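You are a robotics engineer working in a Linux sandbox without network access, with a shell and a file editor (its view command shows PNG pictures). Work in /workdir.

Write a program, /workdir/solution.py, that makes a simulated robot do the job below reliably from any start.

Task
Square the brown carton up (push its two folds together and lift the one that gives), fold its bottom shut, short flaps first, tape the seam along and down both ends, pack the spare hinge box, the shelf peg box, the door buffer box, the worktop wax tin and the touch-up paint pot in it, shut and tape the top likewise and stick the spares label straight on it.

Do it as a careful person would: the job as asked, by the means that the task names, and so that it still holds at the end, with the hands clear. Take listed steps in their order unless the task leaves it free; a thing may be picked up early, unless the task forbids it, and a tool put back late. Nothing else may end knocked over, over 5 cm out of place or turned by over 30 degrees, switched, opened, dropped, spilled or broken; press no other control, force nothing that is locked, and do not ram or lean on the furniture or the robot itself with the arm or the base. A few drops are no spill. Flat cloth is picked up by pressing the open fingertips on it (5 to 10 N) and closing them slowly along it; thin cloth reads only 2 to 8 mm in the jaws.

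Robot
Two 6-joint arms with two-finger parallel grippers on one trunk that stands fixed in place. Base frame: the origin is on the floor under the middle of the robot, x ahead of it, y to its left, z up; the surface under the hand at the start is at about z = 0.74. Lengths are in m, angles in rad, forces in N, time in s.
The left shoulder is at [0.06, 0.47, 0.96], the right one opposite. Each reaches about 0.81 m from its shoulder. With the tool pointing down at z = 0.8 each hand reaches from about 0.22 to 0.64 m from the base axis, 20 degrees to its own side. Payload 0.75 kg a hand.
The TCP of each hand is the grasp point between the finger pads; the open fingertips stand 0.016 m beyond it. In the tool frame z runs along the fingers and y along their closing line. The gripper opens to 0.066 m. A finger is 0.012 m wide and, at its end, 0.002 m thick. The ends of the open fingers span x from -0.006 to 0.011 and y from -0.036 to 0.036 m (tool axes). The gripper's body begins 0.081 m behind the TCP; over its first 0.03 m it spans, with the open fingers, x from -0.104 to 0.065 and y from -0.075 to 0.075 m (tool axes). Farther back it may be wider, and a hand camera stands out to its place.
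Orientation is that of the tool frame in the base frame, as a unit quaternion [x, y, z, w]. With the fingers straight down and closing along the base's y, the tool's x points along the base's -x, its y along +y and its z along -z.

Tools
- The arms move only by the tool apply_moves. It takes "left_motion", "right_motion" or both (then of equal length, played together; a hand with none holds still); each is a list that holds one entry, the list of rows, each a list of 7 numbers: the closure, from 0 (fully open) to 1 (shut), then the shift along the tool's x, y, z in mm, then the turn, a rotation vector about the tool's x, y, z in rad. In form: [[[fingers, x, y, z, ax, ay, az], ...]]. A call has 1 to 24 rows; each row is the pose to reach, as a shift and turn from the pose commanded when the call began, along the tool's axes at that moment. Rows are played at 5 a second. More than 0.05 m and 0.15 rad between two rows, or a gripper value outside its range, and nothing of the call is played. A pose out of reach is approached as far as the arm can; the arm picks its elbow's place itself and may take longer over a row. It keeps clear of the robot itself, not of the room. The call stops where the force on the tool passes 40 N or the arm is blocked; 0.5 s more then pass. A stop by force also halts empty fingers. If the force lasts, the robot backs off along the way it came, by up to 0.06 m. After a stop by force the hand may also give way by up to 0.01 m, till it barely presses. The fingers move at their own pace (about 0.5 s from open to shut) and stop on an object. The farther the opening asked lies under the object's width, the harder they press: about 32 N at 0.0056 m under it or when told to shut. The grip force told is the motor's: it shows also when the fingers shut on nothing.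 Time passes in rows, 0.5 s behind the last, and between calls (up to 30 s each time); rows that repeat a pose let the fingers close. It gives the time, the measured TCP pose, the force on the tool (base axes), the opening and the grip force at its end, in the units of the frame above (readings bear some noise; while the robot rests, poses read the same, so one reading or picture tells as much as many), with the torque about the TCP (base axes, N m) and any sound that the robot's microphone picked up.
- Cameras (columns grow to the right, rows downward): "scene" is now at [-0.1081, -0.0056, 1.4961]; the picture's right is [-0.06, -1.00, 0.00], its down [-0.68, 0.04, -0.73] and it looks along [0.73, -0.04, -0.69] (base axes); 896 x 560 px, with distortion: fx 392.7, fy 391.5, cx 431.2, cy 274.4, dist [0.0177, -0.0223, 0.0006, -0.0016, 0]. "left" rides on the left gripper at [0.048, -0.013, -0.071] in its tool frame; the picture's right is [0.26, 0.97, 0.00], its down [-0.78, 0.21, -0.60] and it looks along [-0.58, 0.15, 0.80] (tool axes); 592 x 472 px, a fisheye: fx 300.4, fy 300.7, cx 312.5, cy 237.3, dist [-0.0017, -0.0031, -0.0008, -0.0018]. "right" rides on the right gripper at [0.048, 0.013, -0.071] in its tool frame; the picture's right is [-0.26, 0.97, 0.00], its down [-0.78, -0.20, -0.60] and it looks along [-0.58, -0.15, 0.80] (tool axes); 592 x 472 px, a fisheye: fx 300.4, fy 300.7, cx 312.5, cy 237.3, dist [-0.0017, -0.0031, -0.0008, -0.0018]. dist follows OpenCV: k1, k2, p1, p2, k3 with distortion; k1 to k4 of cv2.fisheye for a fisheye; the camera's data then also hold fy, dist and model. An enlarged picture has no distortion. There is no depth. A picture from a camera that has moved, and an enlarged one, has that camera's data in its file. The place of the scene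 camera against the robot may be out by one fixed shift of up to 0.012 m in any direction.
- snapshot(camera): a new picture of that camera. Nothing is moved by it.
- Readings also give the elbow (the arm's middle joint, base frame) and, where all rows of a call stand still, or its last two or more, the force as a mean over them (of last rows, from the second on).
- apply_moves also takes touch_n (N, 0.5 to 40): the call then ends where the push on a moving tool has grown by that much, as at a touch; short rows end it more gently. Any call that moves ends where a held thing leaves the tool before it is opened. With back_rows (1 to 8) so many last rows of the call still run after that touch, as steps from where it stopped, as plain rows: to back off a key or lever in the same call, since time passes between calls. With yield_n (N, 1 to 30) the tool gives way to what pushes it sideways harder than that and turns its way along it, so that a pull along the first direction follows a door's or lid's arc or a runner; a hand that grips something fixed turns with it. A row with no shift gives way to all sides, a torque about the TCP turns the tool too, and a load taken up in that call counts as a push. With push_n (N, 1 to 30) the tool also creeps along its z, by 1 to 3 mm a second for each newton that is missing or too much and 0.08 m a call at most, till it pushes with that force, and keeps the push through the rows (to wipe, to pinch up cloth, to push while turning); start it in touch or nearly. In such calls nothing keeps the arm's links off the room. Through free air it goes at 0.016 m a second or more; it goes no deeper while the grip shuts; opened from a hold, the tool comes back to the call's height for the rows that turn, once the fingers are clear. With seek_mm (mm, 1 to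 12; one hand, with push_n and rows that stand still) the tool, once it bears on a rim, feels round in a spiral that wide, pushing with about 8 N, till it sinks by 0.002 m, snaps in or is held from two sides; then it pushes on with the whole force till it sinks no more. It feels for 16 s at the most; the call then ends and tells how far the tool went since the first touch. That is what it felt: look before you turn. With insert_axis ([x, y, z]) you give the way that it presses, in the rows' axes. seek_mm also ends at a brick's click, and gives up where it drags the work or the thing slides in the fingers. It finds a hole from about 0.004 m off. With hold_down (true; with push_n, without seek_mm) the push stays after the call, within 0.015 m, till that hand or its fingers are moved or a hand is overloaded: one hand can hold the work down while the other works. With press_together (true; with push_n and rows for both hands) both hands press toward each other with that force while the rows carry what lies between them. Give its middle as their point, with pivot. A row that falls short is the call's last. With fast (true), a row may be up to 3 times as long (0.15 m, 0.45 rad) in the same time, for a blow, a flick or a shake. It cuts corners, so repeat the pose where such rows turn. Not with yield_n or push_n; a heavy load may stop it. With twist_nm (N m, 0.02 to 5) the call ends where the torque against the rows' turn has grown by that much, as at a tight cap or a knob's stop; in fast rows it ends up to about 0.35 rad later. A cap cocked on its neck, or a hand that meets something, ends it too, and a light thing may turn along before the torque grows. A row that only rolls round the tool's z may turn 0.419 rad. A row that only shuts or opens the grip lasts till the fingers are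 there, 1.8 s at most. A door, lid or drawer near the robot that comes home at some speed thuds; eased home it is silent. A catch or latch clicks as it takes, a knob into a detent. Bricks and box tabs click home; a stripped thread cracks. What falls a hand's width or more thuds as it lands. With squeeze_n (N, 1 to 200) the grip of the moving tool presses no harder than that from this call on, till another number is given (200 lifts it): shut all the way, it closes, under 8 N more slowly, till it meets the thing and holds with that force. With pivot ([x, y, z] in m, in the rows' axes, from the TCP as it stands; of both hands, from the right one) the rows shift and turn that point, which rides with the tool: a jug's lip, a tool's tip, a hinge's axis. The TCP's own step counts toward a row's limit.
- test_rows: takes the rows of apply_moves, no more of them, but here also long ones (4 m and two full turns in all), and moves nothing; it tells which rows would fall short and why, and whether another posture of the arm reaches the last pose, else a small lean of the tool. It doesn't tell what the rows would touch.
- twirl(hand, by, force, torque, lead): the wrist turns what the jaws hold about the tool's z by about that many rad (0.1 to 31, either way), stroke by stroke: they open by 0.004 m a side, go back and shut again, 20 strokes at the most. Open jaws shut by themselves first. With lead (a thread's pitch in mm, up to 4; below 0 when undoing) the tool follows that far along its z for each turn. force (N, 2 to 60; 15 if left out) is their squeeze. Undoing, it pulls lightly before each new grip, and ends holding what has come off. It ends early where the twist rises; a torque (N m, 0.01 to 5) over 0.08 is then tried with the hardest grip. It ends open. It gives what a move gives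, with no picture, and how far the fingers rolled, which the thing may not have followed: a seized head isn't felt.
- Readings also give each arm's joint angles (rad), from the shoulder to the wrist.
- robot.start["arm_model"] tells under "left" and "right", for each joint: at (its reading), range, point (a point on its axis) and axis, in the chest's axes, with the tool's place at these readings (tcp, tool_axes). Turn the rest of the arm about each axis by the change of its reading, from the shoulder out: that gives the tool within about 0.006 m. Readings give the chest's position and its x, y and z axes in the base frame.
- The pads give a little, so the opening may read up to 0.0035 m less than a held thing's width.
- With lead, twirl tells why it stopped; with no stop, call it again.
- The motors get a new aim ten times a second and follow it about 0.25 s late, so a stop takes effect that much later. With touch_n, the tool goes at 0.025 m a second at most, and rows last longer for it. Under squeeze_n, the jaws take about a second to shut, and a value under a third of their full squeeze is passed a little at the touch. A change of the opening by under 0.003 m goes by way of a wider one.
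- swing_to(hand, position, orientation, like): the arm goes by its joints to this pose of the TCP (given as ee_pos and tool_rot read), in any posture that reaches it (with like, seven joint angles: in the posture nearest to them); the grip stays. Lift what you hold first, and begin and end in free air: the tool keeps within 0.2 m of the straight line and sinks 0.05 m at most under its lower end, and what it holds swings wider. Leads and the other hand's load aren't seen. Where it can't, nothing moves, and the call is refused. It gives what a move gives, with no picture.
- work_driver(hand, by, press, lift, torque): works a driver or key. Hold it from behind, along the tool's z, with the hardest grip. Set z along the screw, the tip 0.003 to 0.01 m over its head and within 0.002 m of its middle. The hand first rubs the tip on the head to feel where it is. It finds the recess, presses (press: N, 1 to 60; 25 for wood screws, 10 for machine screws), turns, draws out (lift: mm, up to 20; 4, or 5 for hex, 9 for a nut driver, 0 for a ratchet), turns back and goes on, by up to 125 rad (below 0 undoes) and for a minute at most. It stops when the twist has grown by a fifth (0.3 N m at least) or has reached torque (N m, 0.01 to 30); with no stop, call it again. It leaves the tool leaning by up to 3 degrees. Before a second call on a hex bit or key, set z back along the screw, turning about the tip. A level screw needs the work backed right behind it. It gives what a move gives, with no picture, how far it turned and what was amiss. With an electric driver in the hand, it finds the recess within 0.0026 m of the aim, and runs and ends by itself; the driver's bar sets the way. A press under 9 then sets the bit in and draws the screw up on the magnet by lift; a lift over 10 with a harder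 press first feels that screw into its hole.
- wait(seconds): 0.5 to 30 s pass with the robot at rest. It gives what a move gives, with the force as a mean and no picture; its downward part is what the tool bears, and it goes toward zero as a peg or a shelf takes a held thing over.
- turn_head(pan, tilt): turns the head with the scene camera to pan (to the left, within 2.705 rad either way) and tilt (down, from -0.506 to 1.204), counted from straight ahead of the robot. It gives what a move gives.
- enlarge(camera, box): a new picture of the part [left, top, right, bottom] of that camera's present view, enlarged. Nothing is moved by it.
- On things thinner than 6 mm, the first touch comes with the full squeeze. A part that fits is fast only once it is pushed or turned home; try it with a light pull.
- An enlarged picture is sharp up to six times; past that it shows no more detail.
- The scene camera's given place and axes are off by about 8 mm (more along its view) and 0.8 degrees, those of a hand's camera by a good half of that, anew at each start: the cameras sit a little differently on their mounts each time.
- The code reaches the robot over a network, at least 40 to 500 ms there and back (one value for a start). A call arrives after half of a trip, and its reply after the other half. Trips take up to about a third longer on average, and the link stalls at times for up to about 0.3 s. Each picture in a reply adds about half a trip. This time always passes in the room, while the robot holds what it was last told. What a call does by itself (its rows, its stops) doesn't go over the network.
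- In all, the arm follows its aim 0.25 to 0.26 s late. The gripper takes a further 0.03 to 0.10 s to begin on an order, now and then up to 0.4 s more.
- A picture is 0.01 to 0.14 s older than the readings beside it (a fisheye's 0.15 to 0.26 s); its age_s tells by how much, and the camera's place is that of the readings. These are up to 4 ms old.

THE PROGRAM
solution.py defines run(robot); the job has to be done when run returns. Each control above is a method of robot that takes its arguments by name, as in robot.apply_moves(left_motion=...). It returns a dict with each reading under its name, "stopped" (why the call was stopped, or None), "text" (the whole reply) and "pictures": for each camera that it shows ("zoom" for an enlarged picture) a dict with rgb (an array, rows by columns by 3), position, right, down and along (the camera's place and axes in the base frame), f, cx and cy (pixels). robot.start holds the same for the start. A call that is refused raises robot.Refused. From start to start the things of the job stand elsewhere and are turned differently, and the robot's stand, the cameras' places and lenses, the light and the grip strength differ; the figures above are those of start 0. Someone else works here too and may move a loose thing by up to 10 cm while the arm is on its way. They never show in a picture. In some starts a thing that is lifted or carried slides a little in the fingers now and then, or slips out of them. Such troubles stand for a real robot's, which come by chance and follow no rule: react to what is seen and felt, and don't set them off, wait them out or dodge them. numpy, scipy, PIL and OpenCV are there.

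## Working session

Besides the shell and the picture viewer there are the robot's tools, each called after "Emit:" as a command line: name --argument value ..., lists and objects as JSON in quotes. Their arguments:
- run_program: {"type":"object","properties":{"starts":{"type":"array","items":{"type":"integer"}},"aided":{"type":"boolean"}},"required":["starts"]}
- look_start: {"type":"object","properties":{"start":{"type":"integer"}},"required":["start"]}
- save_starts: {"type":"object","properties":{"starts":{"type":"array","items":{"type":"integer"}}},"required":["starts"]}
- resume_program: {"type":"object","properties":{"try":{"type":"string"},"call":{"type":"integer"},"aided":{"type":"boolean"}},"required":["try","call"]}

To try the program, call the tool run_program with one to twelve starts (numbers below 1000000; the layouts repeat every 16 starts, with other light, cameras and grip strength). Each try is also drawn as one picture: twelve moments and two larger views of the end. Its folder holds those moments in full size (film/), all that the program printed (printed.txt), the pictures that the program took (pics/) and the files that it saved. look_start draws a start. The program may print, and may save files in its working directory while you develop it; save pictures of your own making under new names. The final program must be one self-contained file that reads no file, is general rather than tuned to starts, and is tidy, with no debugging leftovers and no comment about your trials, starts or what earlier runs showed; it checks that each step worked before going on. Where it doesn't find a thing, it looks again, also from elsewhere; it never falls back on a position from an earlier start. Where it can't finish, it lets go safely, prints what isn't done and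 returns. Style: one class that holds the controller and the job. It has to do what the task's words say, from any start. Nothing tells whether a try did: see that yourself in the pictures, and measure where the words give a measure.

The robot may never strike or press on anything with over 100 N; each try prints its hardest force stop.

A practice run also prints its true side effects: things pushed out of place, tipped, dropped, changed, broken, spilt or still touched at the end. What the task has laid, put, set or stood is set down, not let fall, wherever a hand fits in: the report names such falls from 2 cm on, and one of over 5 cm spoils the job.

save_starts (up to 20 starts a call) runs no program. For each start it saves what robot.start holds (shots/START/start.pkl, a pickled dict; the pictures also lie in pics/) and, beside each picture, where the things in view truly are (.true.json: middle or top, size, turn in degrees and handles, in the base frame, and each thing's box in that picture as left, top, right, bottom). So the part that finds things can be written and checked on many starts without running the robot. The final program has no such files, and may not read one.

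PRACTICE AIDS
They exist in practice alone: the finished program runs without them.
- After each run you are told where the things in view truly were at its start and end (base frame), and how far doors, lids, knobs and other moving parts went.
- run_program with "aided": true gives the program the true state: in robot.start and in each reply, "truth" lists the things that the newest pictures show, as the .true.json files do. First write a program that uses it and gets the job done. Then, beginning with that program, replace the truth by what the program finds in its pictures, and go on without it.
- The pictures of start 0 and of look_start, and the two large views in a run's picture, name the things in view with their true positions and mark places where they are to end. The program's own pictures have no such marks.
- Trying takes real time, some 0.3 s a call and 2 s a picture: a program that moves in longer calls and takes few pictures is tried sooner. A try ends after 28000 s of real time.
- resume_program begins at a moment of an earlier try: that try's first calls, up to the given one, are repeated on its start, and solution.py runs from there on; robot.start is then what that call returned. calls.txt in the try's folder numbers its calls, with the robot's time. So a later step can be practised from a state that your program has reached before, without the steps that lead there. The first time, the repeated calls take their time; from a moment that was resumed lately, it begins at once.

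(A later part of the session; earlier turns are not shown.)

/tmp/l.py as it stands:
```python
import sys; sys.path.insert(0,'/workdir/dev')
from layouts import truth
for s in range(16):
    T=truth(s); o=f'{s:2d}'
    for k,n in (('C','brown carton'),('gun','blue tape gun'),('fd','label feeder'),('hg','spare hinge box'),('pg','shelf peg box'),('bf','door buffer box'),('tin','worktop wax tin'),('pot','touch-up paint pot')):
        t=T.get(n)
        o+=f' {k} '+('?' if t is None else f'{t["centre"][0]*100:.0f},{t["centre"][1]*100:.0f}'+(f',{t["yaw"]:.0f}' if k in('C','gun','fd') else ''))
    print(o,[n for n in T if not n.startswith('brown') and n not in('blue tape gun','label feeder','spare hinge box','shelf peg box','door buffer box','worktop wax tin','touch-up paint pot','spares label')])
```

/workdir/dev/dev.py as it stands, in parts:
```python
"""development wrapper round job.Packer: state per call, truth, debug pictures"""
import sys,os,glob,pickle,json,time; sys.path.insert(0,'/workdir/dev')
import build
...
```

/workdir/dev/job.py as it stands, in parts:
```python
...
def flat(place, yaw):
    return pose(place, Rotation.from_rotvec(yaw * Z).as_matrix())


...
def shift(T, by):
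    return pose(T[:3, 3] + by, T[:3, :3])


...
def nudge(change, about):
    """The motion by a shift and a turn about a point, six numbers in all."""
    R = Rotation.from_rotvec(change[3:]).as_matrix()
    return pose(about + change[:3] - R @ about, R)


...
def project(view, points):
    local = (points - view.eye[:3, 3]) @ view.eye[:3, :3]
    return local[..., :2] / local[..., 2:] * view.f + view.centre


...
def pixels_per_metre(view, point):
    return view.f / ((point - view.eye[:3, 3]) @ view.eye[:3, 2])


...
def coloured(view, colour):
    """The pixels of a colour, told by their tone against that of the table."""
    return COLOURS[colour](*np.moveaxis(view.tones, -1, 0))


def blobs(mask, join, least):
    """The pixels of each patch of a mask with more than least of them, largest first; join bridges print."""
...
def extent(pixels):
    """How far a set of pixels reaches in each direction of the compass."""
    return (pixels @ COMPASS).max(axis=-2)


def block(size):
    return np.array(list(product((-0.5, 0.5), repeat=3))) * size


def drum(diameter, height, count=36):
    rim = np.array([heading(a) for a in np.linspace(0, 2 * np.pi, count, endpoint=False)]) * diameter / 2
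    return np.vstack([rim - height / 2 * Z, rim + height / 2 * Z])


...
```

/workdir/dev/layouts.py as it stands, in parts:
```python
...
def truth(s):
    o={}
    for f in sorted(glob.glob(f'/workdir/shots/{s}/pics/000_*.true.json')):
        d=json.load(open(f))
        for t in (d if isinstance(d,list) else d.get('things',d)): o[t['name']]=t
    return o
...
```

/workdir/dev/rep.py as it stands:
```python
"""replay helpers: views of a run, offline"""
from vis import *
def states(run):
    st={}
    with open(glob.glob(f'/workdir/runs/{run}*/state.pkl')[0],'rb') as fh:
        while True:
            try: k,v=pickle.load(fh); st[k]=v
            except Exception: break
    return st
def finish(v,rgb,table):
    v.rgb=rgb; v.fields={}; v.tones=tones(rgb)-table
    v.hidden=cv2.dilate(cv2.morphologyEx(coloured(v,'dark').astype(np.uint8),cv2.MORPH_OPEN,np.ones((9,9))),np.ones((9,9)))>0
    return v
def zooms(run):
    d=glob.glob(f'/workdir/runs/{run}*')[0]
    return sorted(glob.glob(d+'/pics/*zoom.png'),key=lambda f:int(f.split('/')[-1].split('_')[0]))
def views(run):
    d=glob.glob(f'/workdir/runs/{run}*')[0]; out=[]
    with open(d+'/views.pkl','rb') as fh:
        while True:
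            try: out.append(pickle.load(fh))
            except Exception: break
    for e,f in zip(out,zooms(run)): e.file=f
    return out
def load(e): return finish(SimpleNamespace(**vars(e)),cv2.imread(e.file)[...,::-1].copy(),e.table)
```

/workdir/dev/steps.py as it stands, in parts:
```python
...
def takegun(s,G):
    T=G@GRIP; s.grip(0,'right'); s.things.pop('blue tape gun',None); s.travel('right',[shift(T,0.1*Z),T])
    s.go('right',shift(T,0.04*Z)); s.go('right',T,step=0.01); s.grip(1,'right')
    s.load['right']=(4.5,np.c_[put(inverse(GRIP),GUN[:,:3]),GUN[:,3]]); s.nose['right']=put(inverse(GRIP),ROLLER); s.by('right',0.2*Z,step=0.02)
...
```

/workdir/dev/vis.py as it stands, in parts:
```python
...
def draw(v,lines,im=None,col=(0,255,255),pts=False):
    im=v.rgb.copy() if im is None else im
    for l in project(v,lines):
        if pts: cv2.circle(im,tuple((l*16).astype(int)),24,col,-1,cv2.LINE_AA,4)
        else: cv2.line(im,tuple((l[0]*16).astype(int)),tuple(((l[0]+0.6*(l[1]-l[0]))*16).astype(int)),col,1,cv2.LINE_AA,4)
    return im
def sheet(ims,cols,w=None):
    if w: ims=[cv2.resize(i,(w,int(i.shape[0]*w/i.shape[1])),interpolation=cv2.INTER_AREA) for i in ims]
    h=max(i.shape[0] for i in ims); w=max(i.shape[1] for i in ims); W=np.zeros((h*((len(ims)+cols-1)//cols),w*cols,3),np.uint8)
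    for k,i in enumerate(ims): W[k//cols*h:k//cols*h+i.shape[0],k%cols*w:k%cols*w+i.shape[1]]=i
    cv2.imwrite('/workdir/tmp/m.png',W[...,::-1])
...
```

```bash
cd /workdir; for r in 040 041 042; do echo "#### $(ls -d runs/$r*)"; tail -n +3 runs/$r*/solution.py;  cut -c1-170 runs/$r*/printed.txt | grep -v '^\[' | head -24; done; python3 - <<'E'
import sys; sys.path.insert(0,'dev')
from rep import *
e=views('070_start13')[3]; im=load(e).rgb
cv2.imwrite('tmp/m.png',cv2.resize(im[50:230,370:580,::-1],None,fx=4,fy=4,interpolation=cv2.INTER_CUBIC))
E
grep -l 'tape' runs/06[1-4]*/calls.txt | head
```

```text
#### runs/040_start13
def run(robot):
    s=Dev(robot,('038',98)); V=[0.45,-0.2,0.9]; s.view(V,0.25)
    c,a,e=tube(s); Hn=(c[1]+c[2])/2+0.925*Z; m=-unit(a-e*(a@e))
    s.grip(1,'right')
    def P(ang,off=0.002,el=70): return tip(flap_pt(Hn,m,D(ang),0.06,off),m*np.cos(D(el))-Z*np.sin(D(el)),np.cross(Z,m))
    path=[shift(P(0,0.03,55),0.06*Z),P(0,0.03,55)]+[P(t,el=55+t/4) for t in range(0,131,10)]
    s.travel('right',path); s.go('right',path[1:3],step=0.015); s.show('touch','right')
    for k in (6,9,12):
        s.go('right',path[k-3:k],step=0.01); s.show(f'k{k}','right'); s.view(V,0.25)
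    s.by('right',0.1*Z); s.view(V,0.25)
   T[99] wall 65.0 | bot R-1.5 B-0.2 | top R0.8 | ([0.429, -0.122, 0.876], -143.0, 90)
   T[104] wall 65.0 | bot L0.6 R0.6 F0.4 B-0.2 | top R0.8 B0.4 | ([0.445, -0.122, 0.876], -139.0, 90)
   T[106] wall 64.5 | bot R1.4 F0.4 B-0.2 | top R0.8 F1.0 B0.4 | ([0.463, -0.119, 0.876], -137.0, 90)
   T[108] wall 61.9 | bot R2.0 F0.4 B-0.2 | top R0.8 F0.8 B0.4 | ([0.482, -0.115, 0.876], -136.0, 90)
   T[110] wall 61.9 | bot L0.6 R1.5 F0.4 B-0.2 | top R0.8 B0.4 | ([0.482, -0.115, 0.876], -136.0, 90)
#### runs/041_start13
def run(robot):
    s=Dev(robot,('038',98)); V=[0.45,-0.2,0.9]; s.true_up('right'); s.show('sync'); s.view(V,0.25)
    c,a,e=tube(s); n=np.cross(a,-Z); Hn=(c[1]+c[2])/2+0.925*Z; m=-unit(a-e*(a@e))
    s.grip(1,'right'); s.grip(0,'left')
    Ls=[tool((c[0]+c[1])/2+1.009*Z+0.008*n+0.006*Z,n*np.cos(D(20))-Z*np.sin(D(20)),sg*a) for sg in (1,-1)]
    L=Ls[s.choose('left',[[shift(L,0.04*Z),L] for L in Ls],without=('carton',))]
    s.travel('left',[shift(L,0.04*Z),L])
    for dz in (0.01,0.0,-0.005,-0.01):
        s.go('left',shift(L,dz*Z),step=0.005); s.show(f'dz{dz}','left')
    def P(ang,off=0.002,el=70): return tip(flap_pt(Hn,m,D(ang),0.06,off),m*np.cos(D(el))-Z*np.sin(D(el)),np.cross(Z,m))
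    path=[shift(P(0,0.03,55),0.06*Z),P(0,0.03,55)]+[P(t,el=55+t/4) for t in range(0,131,10)]
    s.travel('right',path); s.go('right',path[1:3],step=0.015); s.show('touch','right'); s.mark('ready')
    for k in (6,9,12):
        s.go('right',path[k-3:k],step=0.01); s.show(f'k{k}'); s.view(V,0.25)
    s.by('right',0.1*Z); s.view(V,0.25)
   T[100] wall 65.0 | bot R-1.5 B-0.2 | top  | ([0.429, -0.122, 0.876], -143.0, 90)
== ready [110]
   T[112] wall 85.6 | bot L0.6 R2.5 F0.3 B-0.2 | top R0.8 | ([0.429, -0.122, 0.876], -143.0, 90)
   T[114] wall 95.4 | bot L0.6 R12.4 F-0.3 B-0.2 | top R0.8 | ([0.43, -0.123, 0.876], -143.0, 90)
   T[116] wall 106.1 | bot L0.6 R14.7 F-2.3 B-0.2 | top R0.8 F-1.5 | ([0.432, -0.125, 0.876], -143.0, 90)
   T[118] wall 84.5 | bot L0.6 R4.9 F-1.5 B-0.2 | top F-0.7 | ([0.431, -0.124, 0.876], -143.0, 90)
#### runs/042_start13
def run(robot):
    s=Dev(robot,('041',118)); V=[0.45,-0.2,0.9]; s.view(V,0.25)
    c,a,e=tube(s); tubethings(s,c,a,e); m=-unit(a-e*(a@e))
    P=shortpath(s,c[1],e,m,m,0.925)
    s.go('right',P[:3],step=0.02); s.show('touch','right')
    for k in (5,7,10,13):
        s.go('right',P[k-3:k] if k>7 else P[k-2:k],step=0.01); s.show(f'k{k}','right'); s.view(V,0.25)
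    s.by('right',0.12*Z); s.view(V,0.25); s.mark('near done')
    c,a,e=tube(s); tubethings(s,c,a,e); m=unit(a-e*(a@e))
    P=shortpath(s,c[0],e,m,-m,0.925)
    s.travel('right',P); s.go('right',P[:3],step=0.02); s.show('touch','right')
    for k in (5,7,10,13):
        s.go('right',P[k-3:k] if k>7 else P[k-2:k],step=0.01); s.show(f'k{k}','right'); s.view(V,0.25)
    s.go("right",P[:6][::-1]); s.view(V,0.25)
   T[119] wall 87.8 | bot L0.6 R6.2 F-1.4 B-0.2 | top F-1.1 | ([0.432, -0.124, 0.876], -143.0, 90)
   T[122] wall 87.8 | bot L0.6 R18.6 F-1.4 B-0.2 | top R0.8 | ([0.432, -0.124, 0.876], -143.0, 90)
   T[124] wall 88.0 | bot L0.6 R38.3 F-1.7 B-0.2 | top R0.8 | ([0.432, -0.125, 0.876], -143.0, 90)
   T[126] wall 85.5 | bot L0.6 R65.0 F-7.7 B-4.9 | top R0.8 | ([0.439, -0.129, 0.876], -141.0, 90)
   T[128] wall 88.8 | bot L0.6 R78.5 F-10.4 B-1.5 | top R0.8 F-7.9 | ([0.442, -0.132, 0.876], -141.0, 90)
   T[130] wall 84.8 | bot L0.6 R40.0 F-4.3 B-1.5 | top F-1.2 | ([0.436, -0.125, 0.876], -141.0, 90)
== near done [130]
   T[134] wall 83.9 | bot L21.1 R40.0 F-3.3 B-2.4 | top L-1.0 | ([0.426, -0.131, 0.88], -143.0, 89)
   T[136] wall 83.9 | bot L30.9 R40.0 F-3.2 B-2.4 | top L-1.0 | ([0.432, -0.141, 0.879], -150.0, 88)
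   T[138] wall 77.7 | bot L32.9 R40.3 F-5.5 B-7.9 | top L-1.0 | ([0.424, -0.146, 0.876], -152.0, 90)
   T[140] wall 74.5 | bot L25.8 R40.6 F-5.3 B-10.9 | top L-1.0 F1.9 | ([0.409, -0.155, 0.876], -154.0, 90)
   T[142] wall 82.5 | bot L15.5 R39.5 F-1.4 B-3.5 | top F0.8 | ([0.409, -0.142, 0.876], -147.0, 89)
```

```bash
cd /workdir; cat > /tmp/c.py <<'E'
import sys; sys.path.insert(0,'/workdir/dev')
from rep import *
data=[];ims=[]
for run in ['070_start13','071_start3']:
    x=np.load(f'/workdir/tmp/x_{run}.npy'); e=views(run)[2]; v=load(e); v.eye=nudge(x[12:18],WORK)@e.eye; t=e.truth['blue tape gun']; print(t)
    G=flat(t['centre'],D(t['yaw'])); sc=pixels_per_metre(v,G[:3,3])
    b=blobs(coloured(v,'blue'),2,200); o=blobs(coloured(v,'tape'),2,200); print([len(i) for i in b],[len(i) for i in o])
    im=v.rgb.copy(); im[coloured(v,'blue')]=(0,255,255); im[coloured(v,'tape')]=(255,0,0); im[coloured(v,'dark')]=(255,0,255); ims.append(im)
    data.append((v,G,b[0],b[1],o[0],sc))
def parts(a):
    a=a/1000
    return [block(a[3:6])+a[:3], drum(a[9],0)+[a[6],a[7],a[8]], drum(a[10],a[11])+[a[6],a[7],a[12]]]
def res(a):
    return np.concatenate([(extent(project(v,put(shift(G,[*a[13+2*i:15+2*i]/1000,0]),P)))-extent(px)-0.5)/sc*1000 for i,(v,G,*pp,sc) in enumerate(data) for P,px in zip(parts(a),pp)]+[a[13:]/3,[(a[12]-a[11]/2+24)/0.3]])
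a=np.array([-94,-17,-4,110,28,26,36,10,25,66,106,48,0,0,0,0,0.]); r=least_squares(res,a,loss='cauchy',f_scale=0.7); print(r.x.round(1),np.median(np.abs(r.fun)))
for i,(v,G,*_) in enumerate(data):
    for P in parts(r.x): draw(v,put(G,P),ims[i],(255,255,0),True)
sheet(ims,2)
E
python3 /tmp/c.py
```

```text
Traceback (most recent call last):
  File "/tmp/c.py", line 5, in <module>
    x=np.load(f'/workdir/tmp/x_{run}.npy'); e=views(run)[2]; v=load(e); v.eye=nudge(x[12:18],WORK)@e.eye; t=e.truth['blue tape gun']; print(t)
                                                                                                            ~~~~~~~^^^^^^^^^^^^^^^^^
KeyError: 'blue tape gun'
```

View /workdir/tmp/m.png

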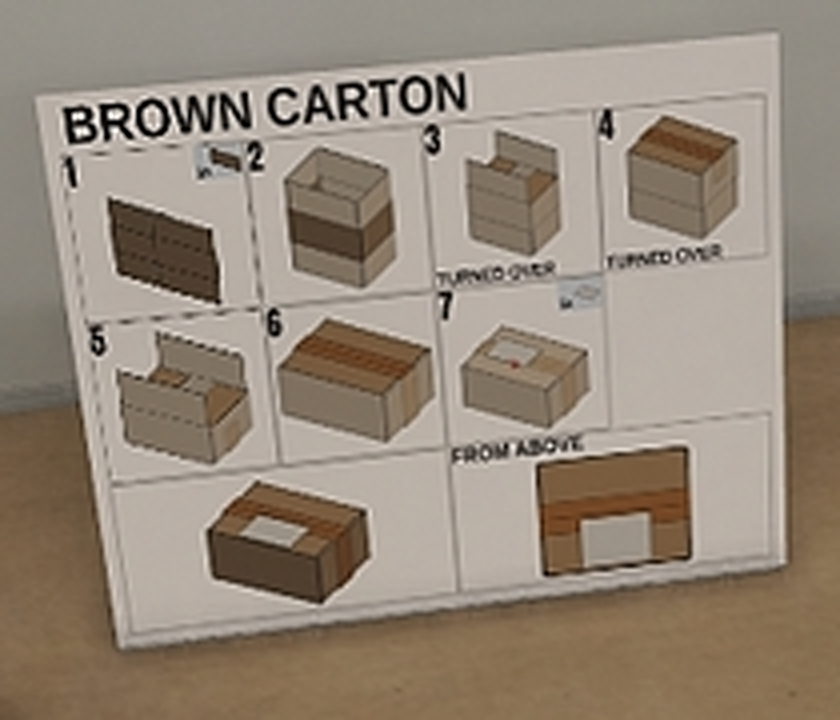

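```bash
cd /workdir; sed -i "s/t=e.truth\['blue tape gun'\]/t=truth(int(run.split('start')[1]))['blue tape gun']/; s/^from rep import \*/from rep import *\nfrom layouts import truth/" /tmp/c.py; python3 /tmp/c.py
```

```text
Traceback (most recent call last):
  File "/tmp/c.py", line 6, in <module>
    x=np.load(f'/workdir/tmp/x_{run}.npy'); e=views(run)[2]; v=load(e); v.eye=nudge(x[12:18],WORK)@e.eye; t=truth(int(run.split('start')[1]))['blue tape gun']; print(t)
                                                                                                            ~~~~~~~~~~~~~~~~~~~~~~~~~~~~~~~~~^^^^^^^^^^^^^^^^^
KeyError: 'blue tape gun'
```

View /workdir/tmp/m.png

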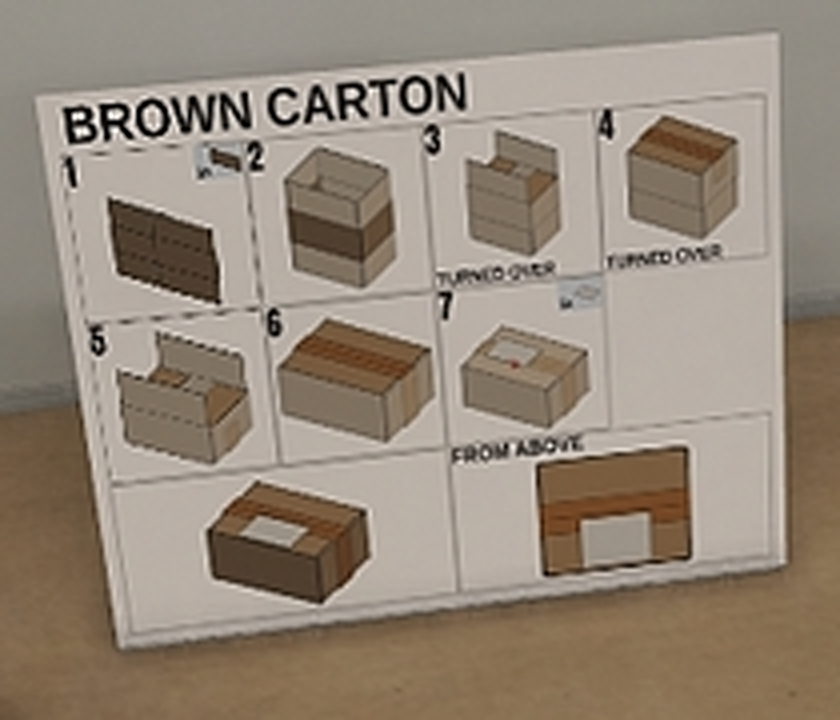

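```bash
cd /workdir; python3 - <<'E'
import sys; sys.path.insert(0,'dev')
from rep import *
from layouts import truth
for run in ['070_start13','071_start3']:
    for i,e in enumerate(views(run)):
        if 'blue tape gun' in e.truth: print(run,i,e.truth['blue tape gun']); break
for s in range(16): print(s,{k:v for k,v in truth(s).get('blue tape gun',{}).items() if k in('centre','yaw','size')})
E
rm tmp/m.png
```

```text
070_start13 36 {'name': 'blue tape gun', 'centre': [0.546, -0.595, 0.769], 'size': [0.307, 0.125, 0.058], 'yaw': -8.0, 'tilt': 0, 'foot_top_z': [0.74, 0.798], 'handles': [[0.451, -0.599, 0.769]]}
071_start3 36 {'name': 'blue tape gun', 'centre': [0.603, -0.592, 0.769], 'size': [0.307, 0.125, 0.058], 'yaw': 15.0, 'tilt': 0, 'foot_top_z': [0.74, 0.798], 'handles': [[0.517, -0.633, 0.769]]}
0 {}
1 {}
2 {}
3 {}
4 {}
5 {}
6 {}
7 {}
8 {}
9 {}
10 {}
11 {}
12 {}
13 {}
14 {}
15 {}
```

```bash
cd /workdir; sed -i "s/t=truth(int(run.split('start')\[1\]))\['blue tape gun'\]; print(t)/t=views(run)[36].truth['blue tape gun']/" /tmp/c.py; python3 /tmp/c.py
```

```text
[7898, 6954] [19528]
[10895, 6001] [15575, 475]
[-87.3 -18.8  -0.9 125.7  16.6  27.3  34.9   9.3  24.7  71.9 106.2  50.    1.   -4.   -0.5   0.7   0.9] 0.27744670011124795
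```

View /workdir/tmp/m.png

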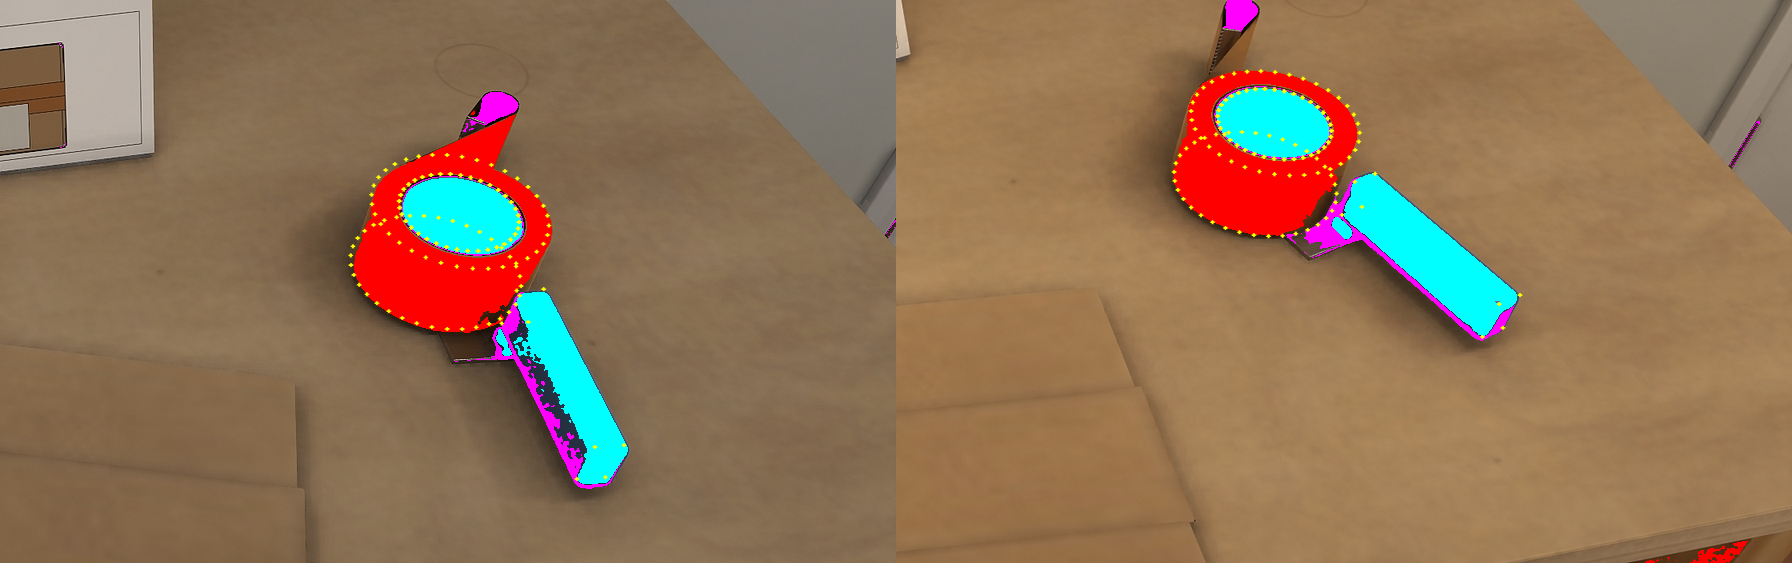

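```bash
cd /workdir; python3 /tmp/l.py | cut -c1-150; python3 dev/layouts.py
```

```text
 0 C 42,-21,-76 gun ? fd 48,13,-86 hg 30,16 pg 30,5 bf 45,24 tin 44,-1 pot 52,-3 []
 1 C 38,-10,-75 gun ? fd ? hg 35,37 pg 37,25 bf 49,30 tin 50,18 pot 40,14 []
 2 C 46,-14,-110 gun ? fd 67,14,-62 hg 36,27 pg 39,17 bf 46,25 tin 50,11 pot 36,8 []
 3 C 45,-13,-95 gun ? fd ? hg 38,17 pg 37,8 bf 54,28 tin 61,4 pot 58,17 []
 4 C 38,-30,-92 gun ? fd ? hg 33,17 pg 49,-2 bf 46,-10 tin 30,-10 pot 57,-20 []
 5 C 37,-13,-55 gun ? fd ? hg 32,19 pg 29,37 bf 50,21 tin 45,9 pot 56,6 []
 6 C ? gun ? fd 56,13,-86 hg 36,23 pg 31,2 bf 40,4 tin 45,-5 pot 54,-5 []
 7 C 35,-26,-64 gun ? fd 50,11,-88 hg 33,19 pg 40,-3 bf 36,8 tin 31,-5 pot 49,-8 []
 8 C 45,-19,-70 gun ? fd ? hg 60,3 pg 37,6 bf 38,17 tin 48,4 pot 48,18 []
 9 C 36,-18,-83 gun ? fd ? hg 36,15 pg 38,3 bf 48,14 tin 48,26 pot 50,2 []
10 C ? gun ? fd ? hg 35,11 pg 36,31 bf 59,23 tin 46,18 pot 45,8 []
11 C 52,-15,-102 gun ? fd ? hg 35,17 pg 39,5 bf 47,20 tin 52,6 pot 56,13 []
12 C 36,-22,-90 gun ? fd 51,8,-90 hg 53,-2 pg 29,18 bf 36,-6 tin 40,14 pot 44,-5 []
13 C 49,-14,-112 gun ? fd 64,12,-94 hg 39,19 pg 34,3 bf 49,18 tin 37,29 pot 48,7 []
14 C 43,-10,-57 gun ? fd ? hg 45,19 pg 34,16 bf 29,31 tin 55,11 pot 46,30 []
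15 C 33,-23,-85 gun ? fd ? hg 33,7 pg 31,23 bf 28,-4 tin 37,-4 pot 58,-6 []
```

View /workdir/tmp/m.png

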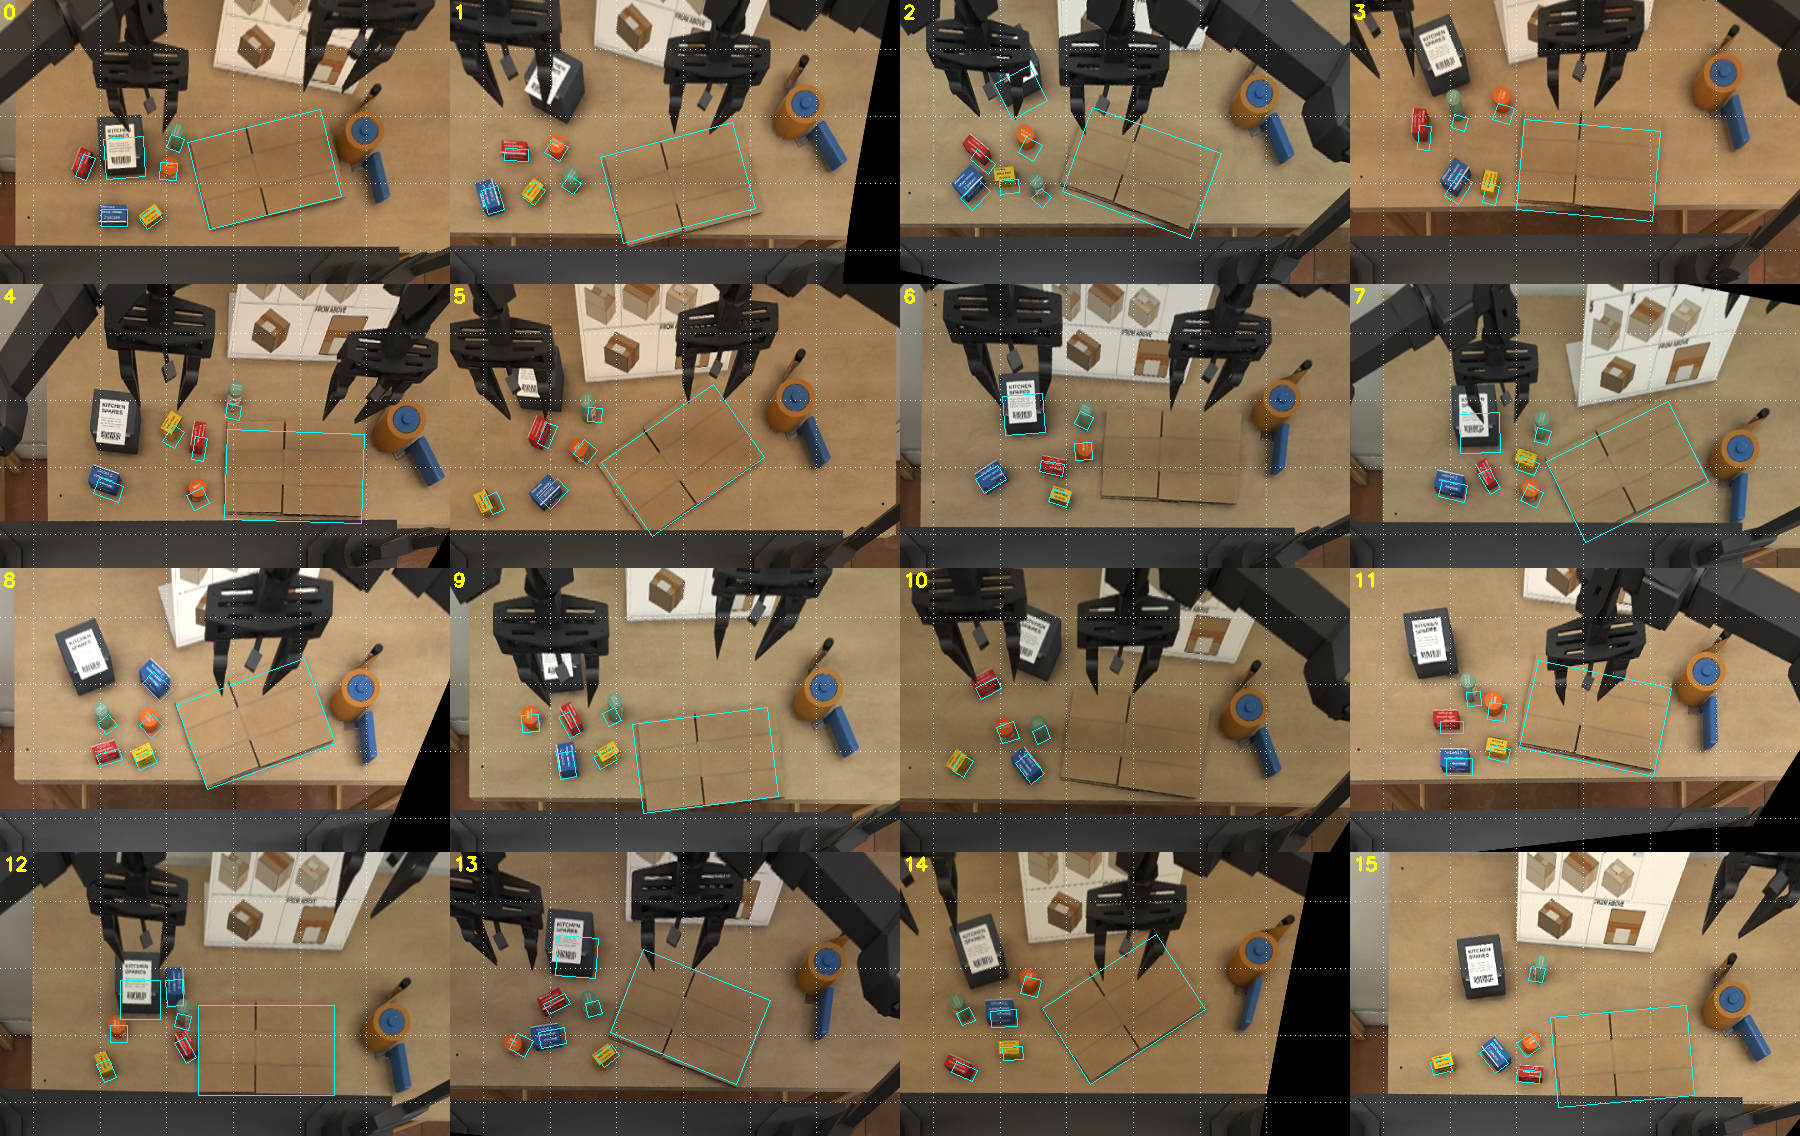

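```bash
cd /workdir; for r in 036 037 038 039; do echo "#### $(ls -d runs/$r*)"; tail -n +3 runs/$r*/solution.py;  cut -c1-150 runs/$r*/printed.txt | grep -v '^\[' | head -14; done
```

```text
#### runs/036_start13
def run(robot):
    s=Dev(robot); park(s); C,a,b=s.lying(); print([n for n in s.things])
    crack(s,C,a,b); s.view(C+0.08*a+0.05*Z); s.call('wait',seconds=8); s.view(C+0.08*a+0.05*Z); s.show('cracked')
    s.go('left',[shift(s.aim['left'],0.018*Z),shift(s.aim['left'],0.05*Z-0.03*b)],step=0.006); s.view(C+0.08*a+0.05*Z); s.mark('released')
    print(s.truth['brown carton'])
   T[16] wall 35.9 | bot L0.1 R1.9 F-0.6 B-0.1 | top R-0.0 B0.0 | ([0.507, -0.137, 0.742], -114.0, 0)
   T[18] wall 36.4 | bot L0.1 R1.9 F-0.6 B-0.1 | top R-0.0 B0.0 | ([0.507, -0.136, 0.742], -114.0, 0)
   T[20] wall 22.7 | bot L0.1 R1.3 F-1.2 B-0.1 | top R-0.0 B0.0 | ([0.514, -0.125, 0.753], -114.0, 5)
== released [20]
{'name': 'brown carton', 'centre': [0.514, -0.125, 0.753], 'size': [0.24, 0.101, 0.004], 'yaw': -114.0, 'tilt': 5, 'foot_top_z': [0.74, 0.766]}
#### runs/037_start13
def run(robot):
    s=Dev(robot); s.n=81; s.closure['left']=1.; s.call('snapshot',camera='scene'); C=np.array([0.537,-0.137,0.74]); a=heading(D(-118)); b=np.cross(Z,a); s.true_things()
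    s.things['carton']=(flat(C+0.035*a+0.08*Z,np.arctan2(a[1],a[0])),np.array([0.155,0.135,0.08])); park(s)
    standup(s,C,a,b,D(66.3),(0.43,-0.17),heading(D(-145)))
    s.travel('right',tool([0.28,-0.62,1.08],-Z,Y)); s.view([0.45,-0.17,0.88]); print(s.truth['brown carton']); s.mark('stood')
Traceback (most recent call last):
  File "solution.py", line 6, in run
    standup(s,C,a,b,D(66.3),(0.43,-0.17),heading(D(-145)))
    ~~~~~~~^^^^^^^^^^^^^^^^^^^^^^^^^^^^^^^^^^^^^^^^^^^^^^^
  File "/workdir/dev/steps.py", line 33, in standup
    s.go('right',P[2:-2]); s.go('right',P[-2],step=0.005); s.grip(0.3,'right'); s.go('right',P[-1],step=0.015)
                                                           ~~~~~~^^^^^^^^^^^^^
  File "/workdir/dev/job.py", line 293, in grip
    self.play({hand: [self.q[hand]] * 3 for hand in hands}, **options)
    ~~~~~~~~~^^^^^^^^^^^^^^^^^^^^^^^^^^^^^^^^^^^^^^^^^^^^^^^^^^^^^^^^^
#### runs/038_start13
def run(robot):
    s=Dev(robot,('037',93)); s.show('before','right'); print(s.q['right'],s.joints('right'))
    try: s.grip(0.3,'right')
    except Trouble: print(s.now['text'][:400])
    s.go('right',along(s.aim['right'],[0,0,-0.05]),step=0.015)
    s.things['carton']=(flat([0.455,-0.19,0.875],D(-144)),np.array([0.17,0.09,0.135]))
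    s.travel('right',tool([0.28,-0.62,1.08],-Z,Y)); s.view([0.45,-0.17,0.88]); s.mark('stood')
clock: 265.9
left_ee_pos: [0.2952, 0.4499, 1.0809]
left_tool_rot: [-0.003, 1.0, -0.004, -0.002]
left_ft_force: [0.2, -1.0, 0.0]
left_mean force: [0.44, -0.21, 0.11]
left_moment: [-0.01, 0.01, -0.02]
left_finger_gap: 0.0
left_finger_force: 14.9
left_joint angles: [0.079, -0.401, 0.0, 1.902, 0.007, 1.646, 0.084]
left_elbow: [-0.0013, 0.4772, 1.2551]
right_ee_pos: [0.3429, -0.2425, 1.0096]
right_tool
   T[98] wall 65.0 | bot R-1.5 B-0.2 | top R0.8 | ([0.429, -0.122, 0.876], -143.0, 90)
== stood [98]
#### runs/039_start13
def run(robot):
    s=Dev(robot,('038',98)); V=[0.45,-0.2,0.9]; s.view(V,0.25)
    c,a,e=tube(s); Hn=(c[1]+c[2])/2+0.925*Z; m=-unit(a-e*(a@e))
    s.grip(1,'right')
    def P(ang,off=0.002,el=70): return tip(flap_pt(Hn,m,D(ang),0.06,off),m*np.cos(D(el))-Z*np.sin(D(el)),np.cross(Z,m))
    path=[shift(P(0,0.03,55),0.06*Z),P(0,0.03,55)]+[P(t,el=55+t/4) for t in range(0,131,10)]
    s.travel('right',path); s.go('right',path[1:3],step=0.015); s.show('touch','right')
    for k in (6,9,12):
        s.go('right',path[k-3:k],step=0.01); s.show(f'k{k}','right'); s.view(V,0.25)
    s.by('right',0.1*Z); s.view(V,0.25)
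   T[2] wall 2.0 | bot L0.0 F0.0 B0.0 | top L0.0 F0.0 | ([0.487, -0.142, 0.742], -112.0, 0)
   T[7] wall 2.0 | bot F0.0 B0.0 | top L0.0 F0.0 B0.0 | ([0.487, -0.142, 0.742], -112.0, 0)
   T[9] wall 2.0 | bot F0.0 B0.0 | top L0.0 F0.0 B0.0 | ([0.487, -0.142, 0.742], -112.0, 0)
   T[11] wall 2.0 | bot F0.0 B0.0 | top L0.0 F0.0 B0.0 | ([0.487, -0.142, 0.742], -112.0, 0)
   T[13] wall 2.0 | bot L0.0 B0.0 | top L0.0 F0.0 B0.0 | ([0.487, -0.142, 0.742], -112.0, 0)
```

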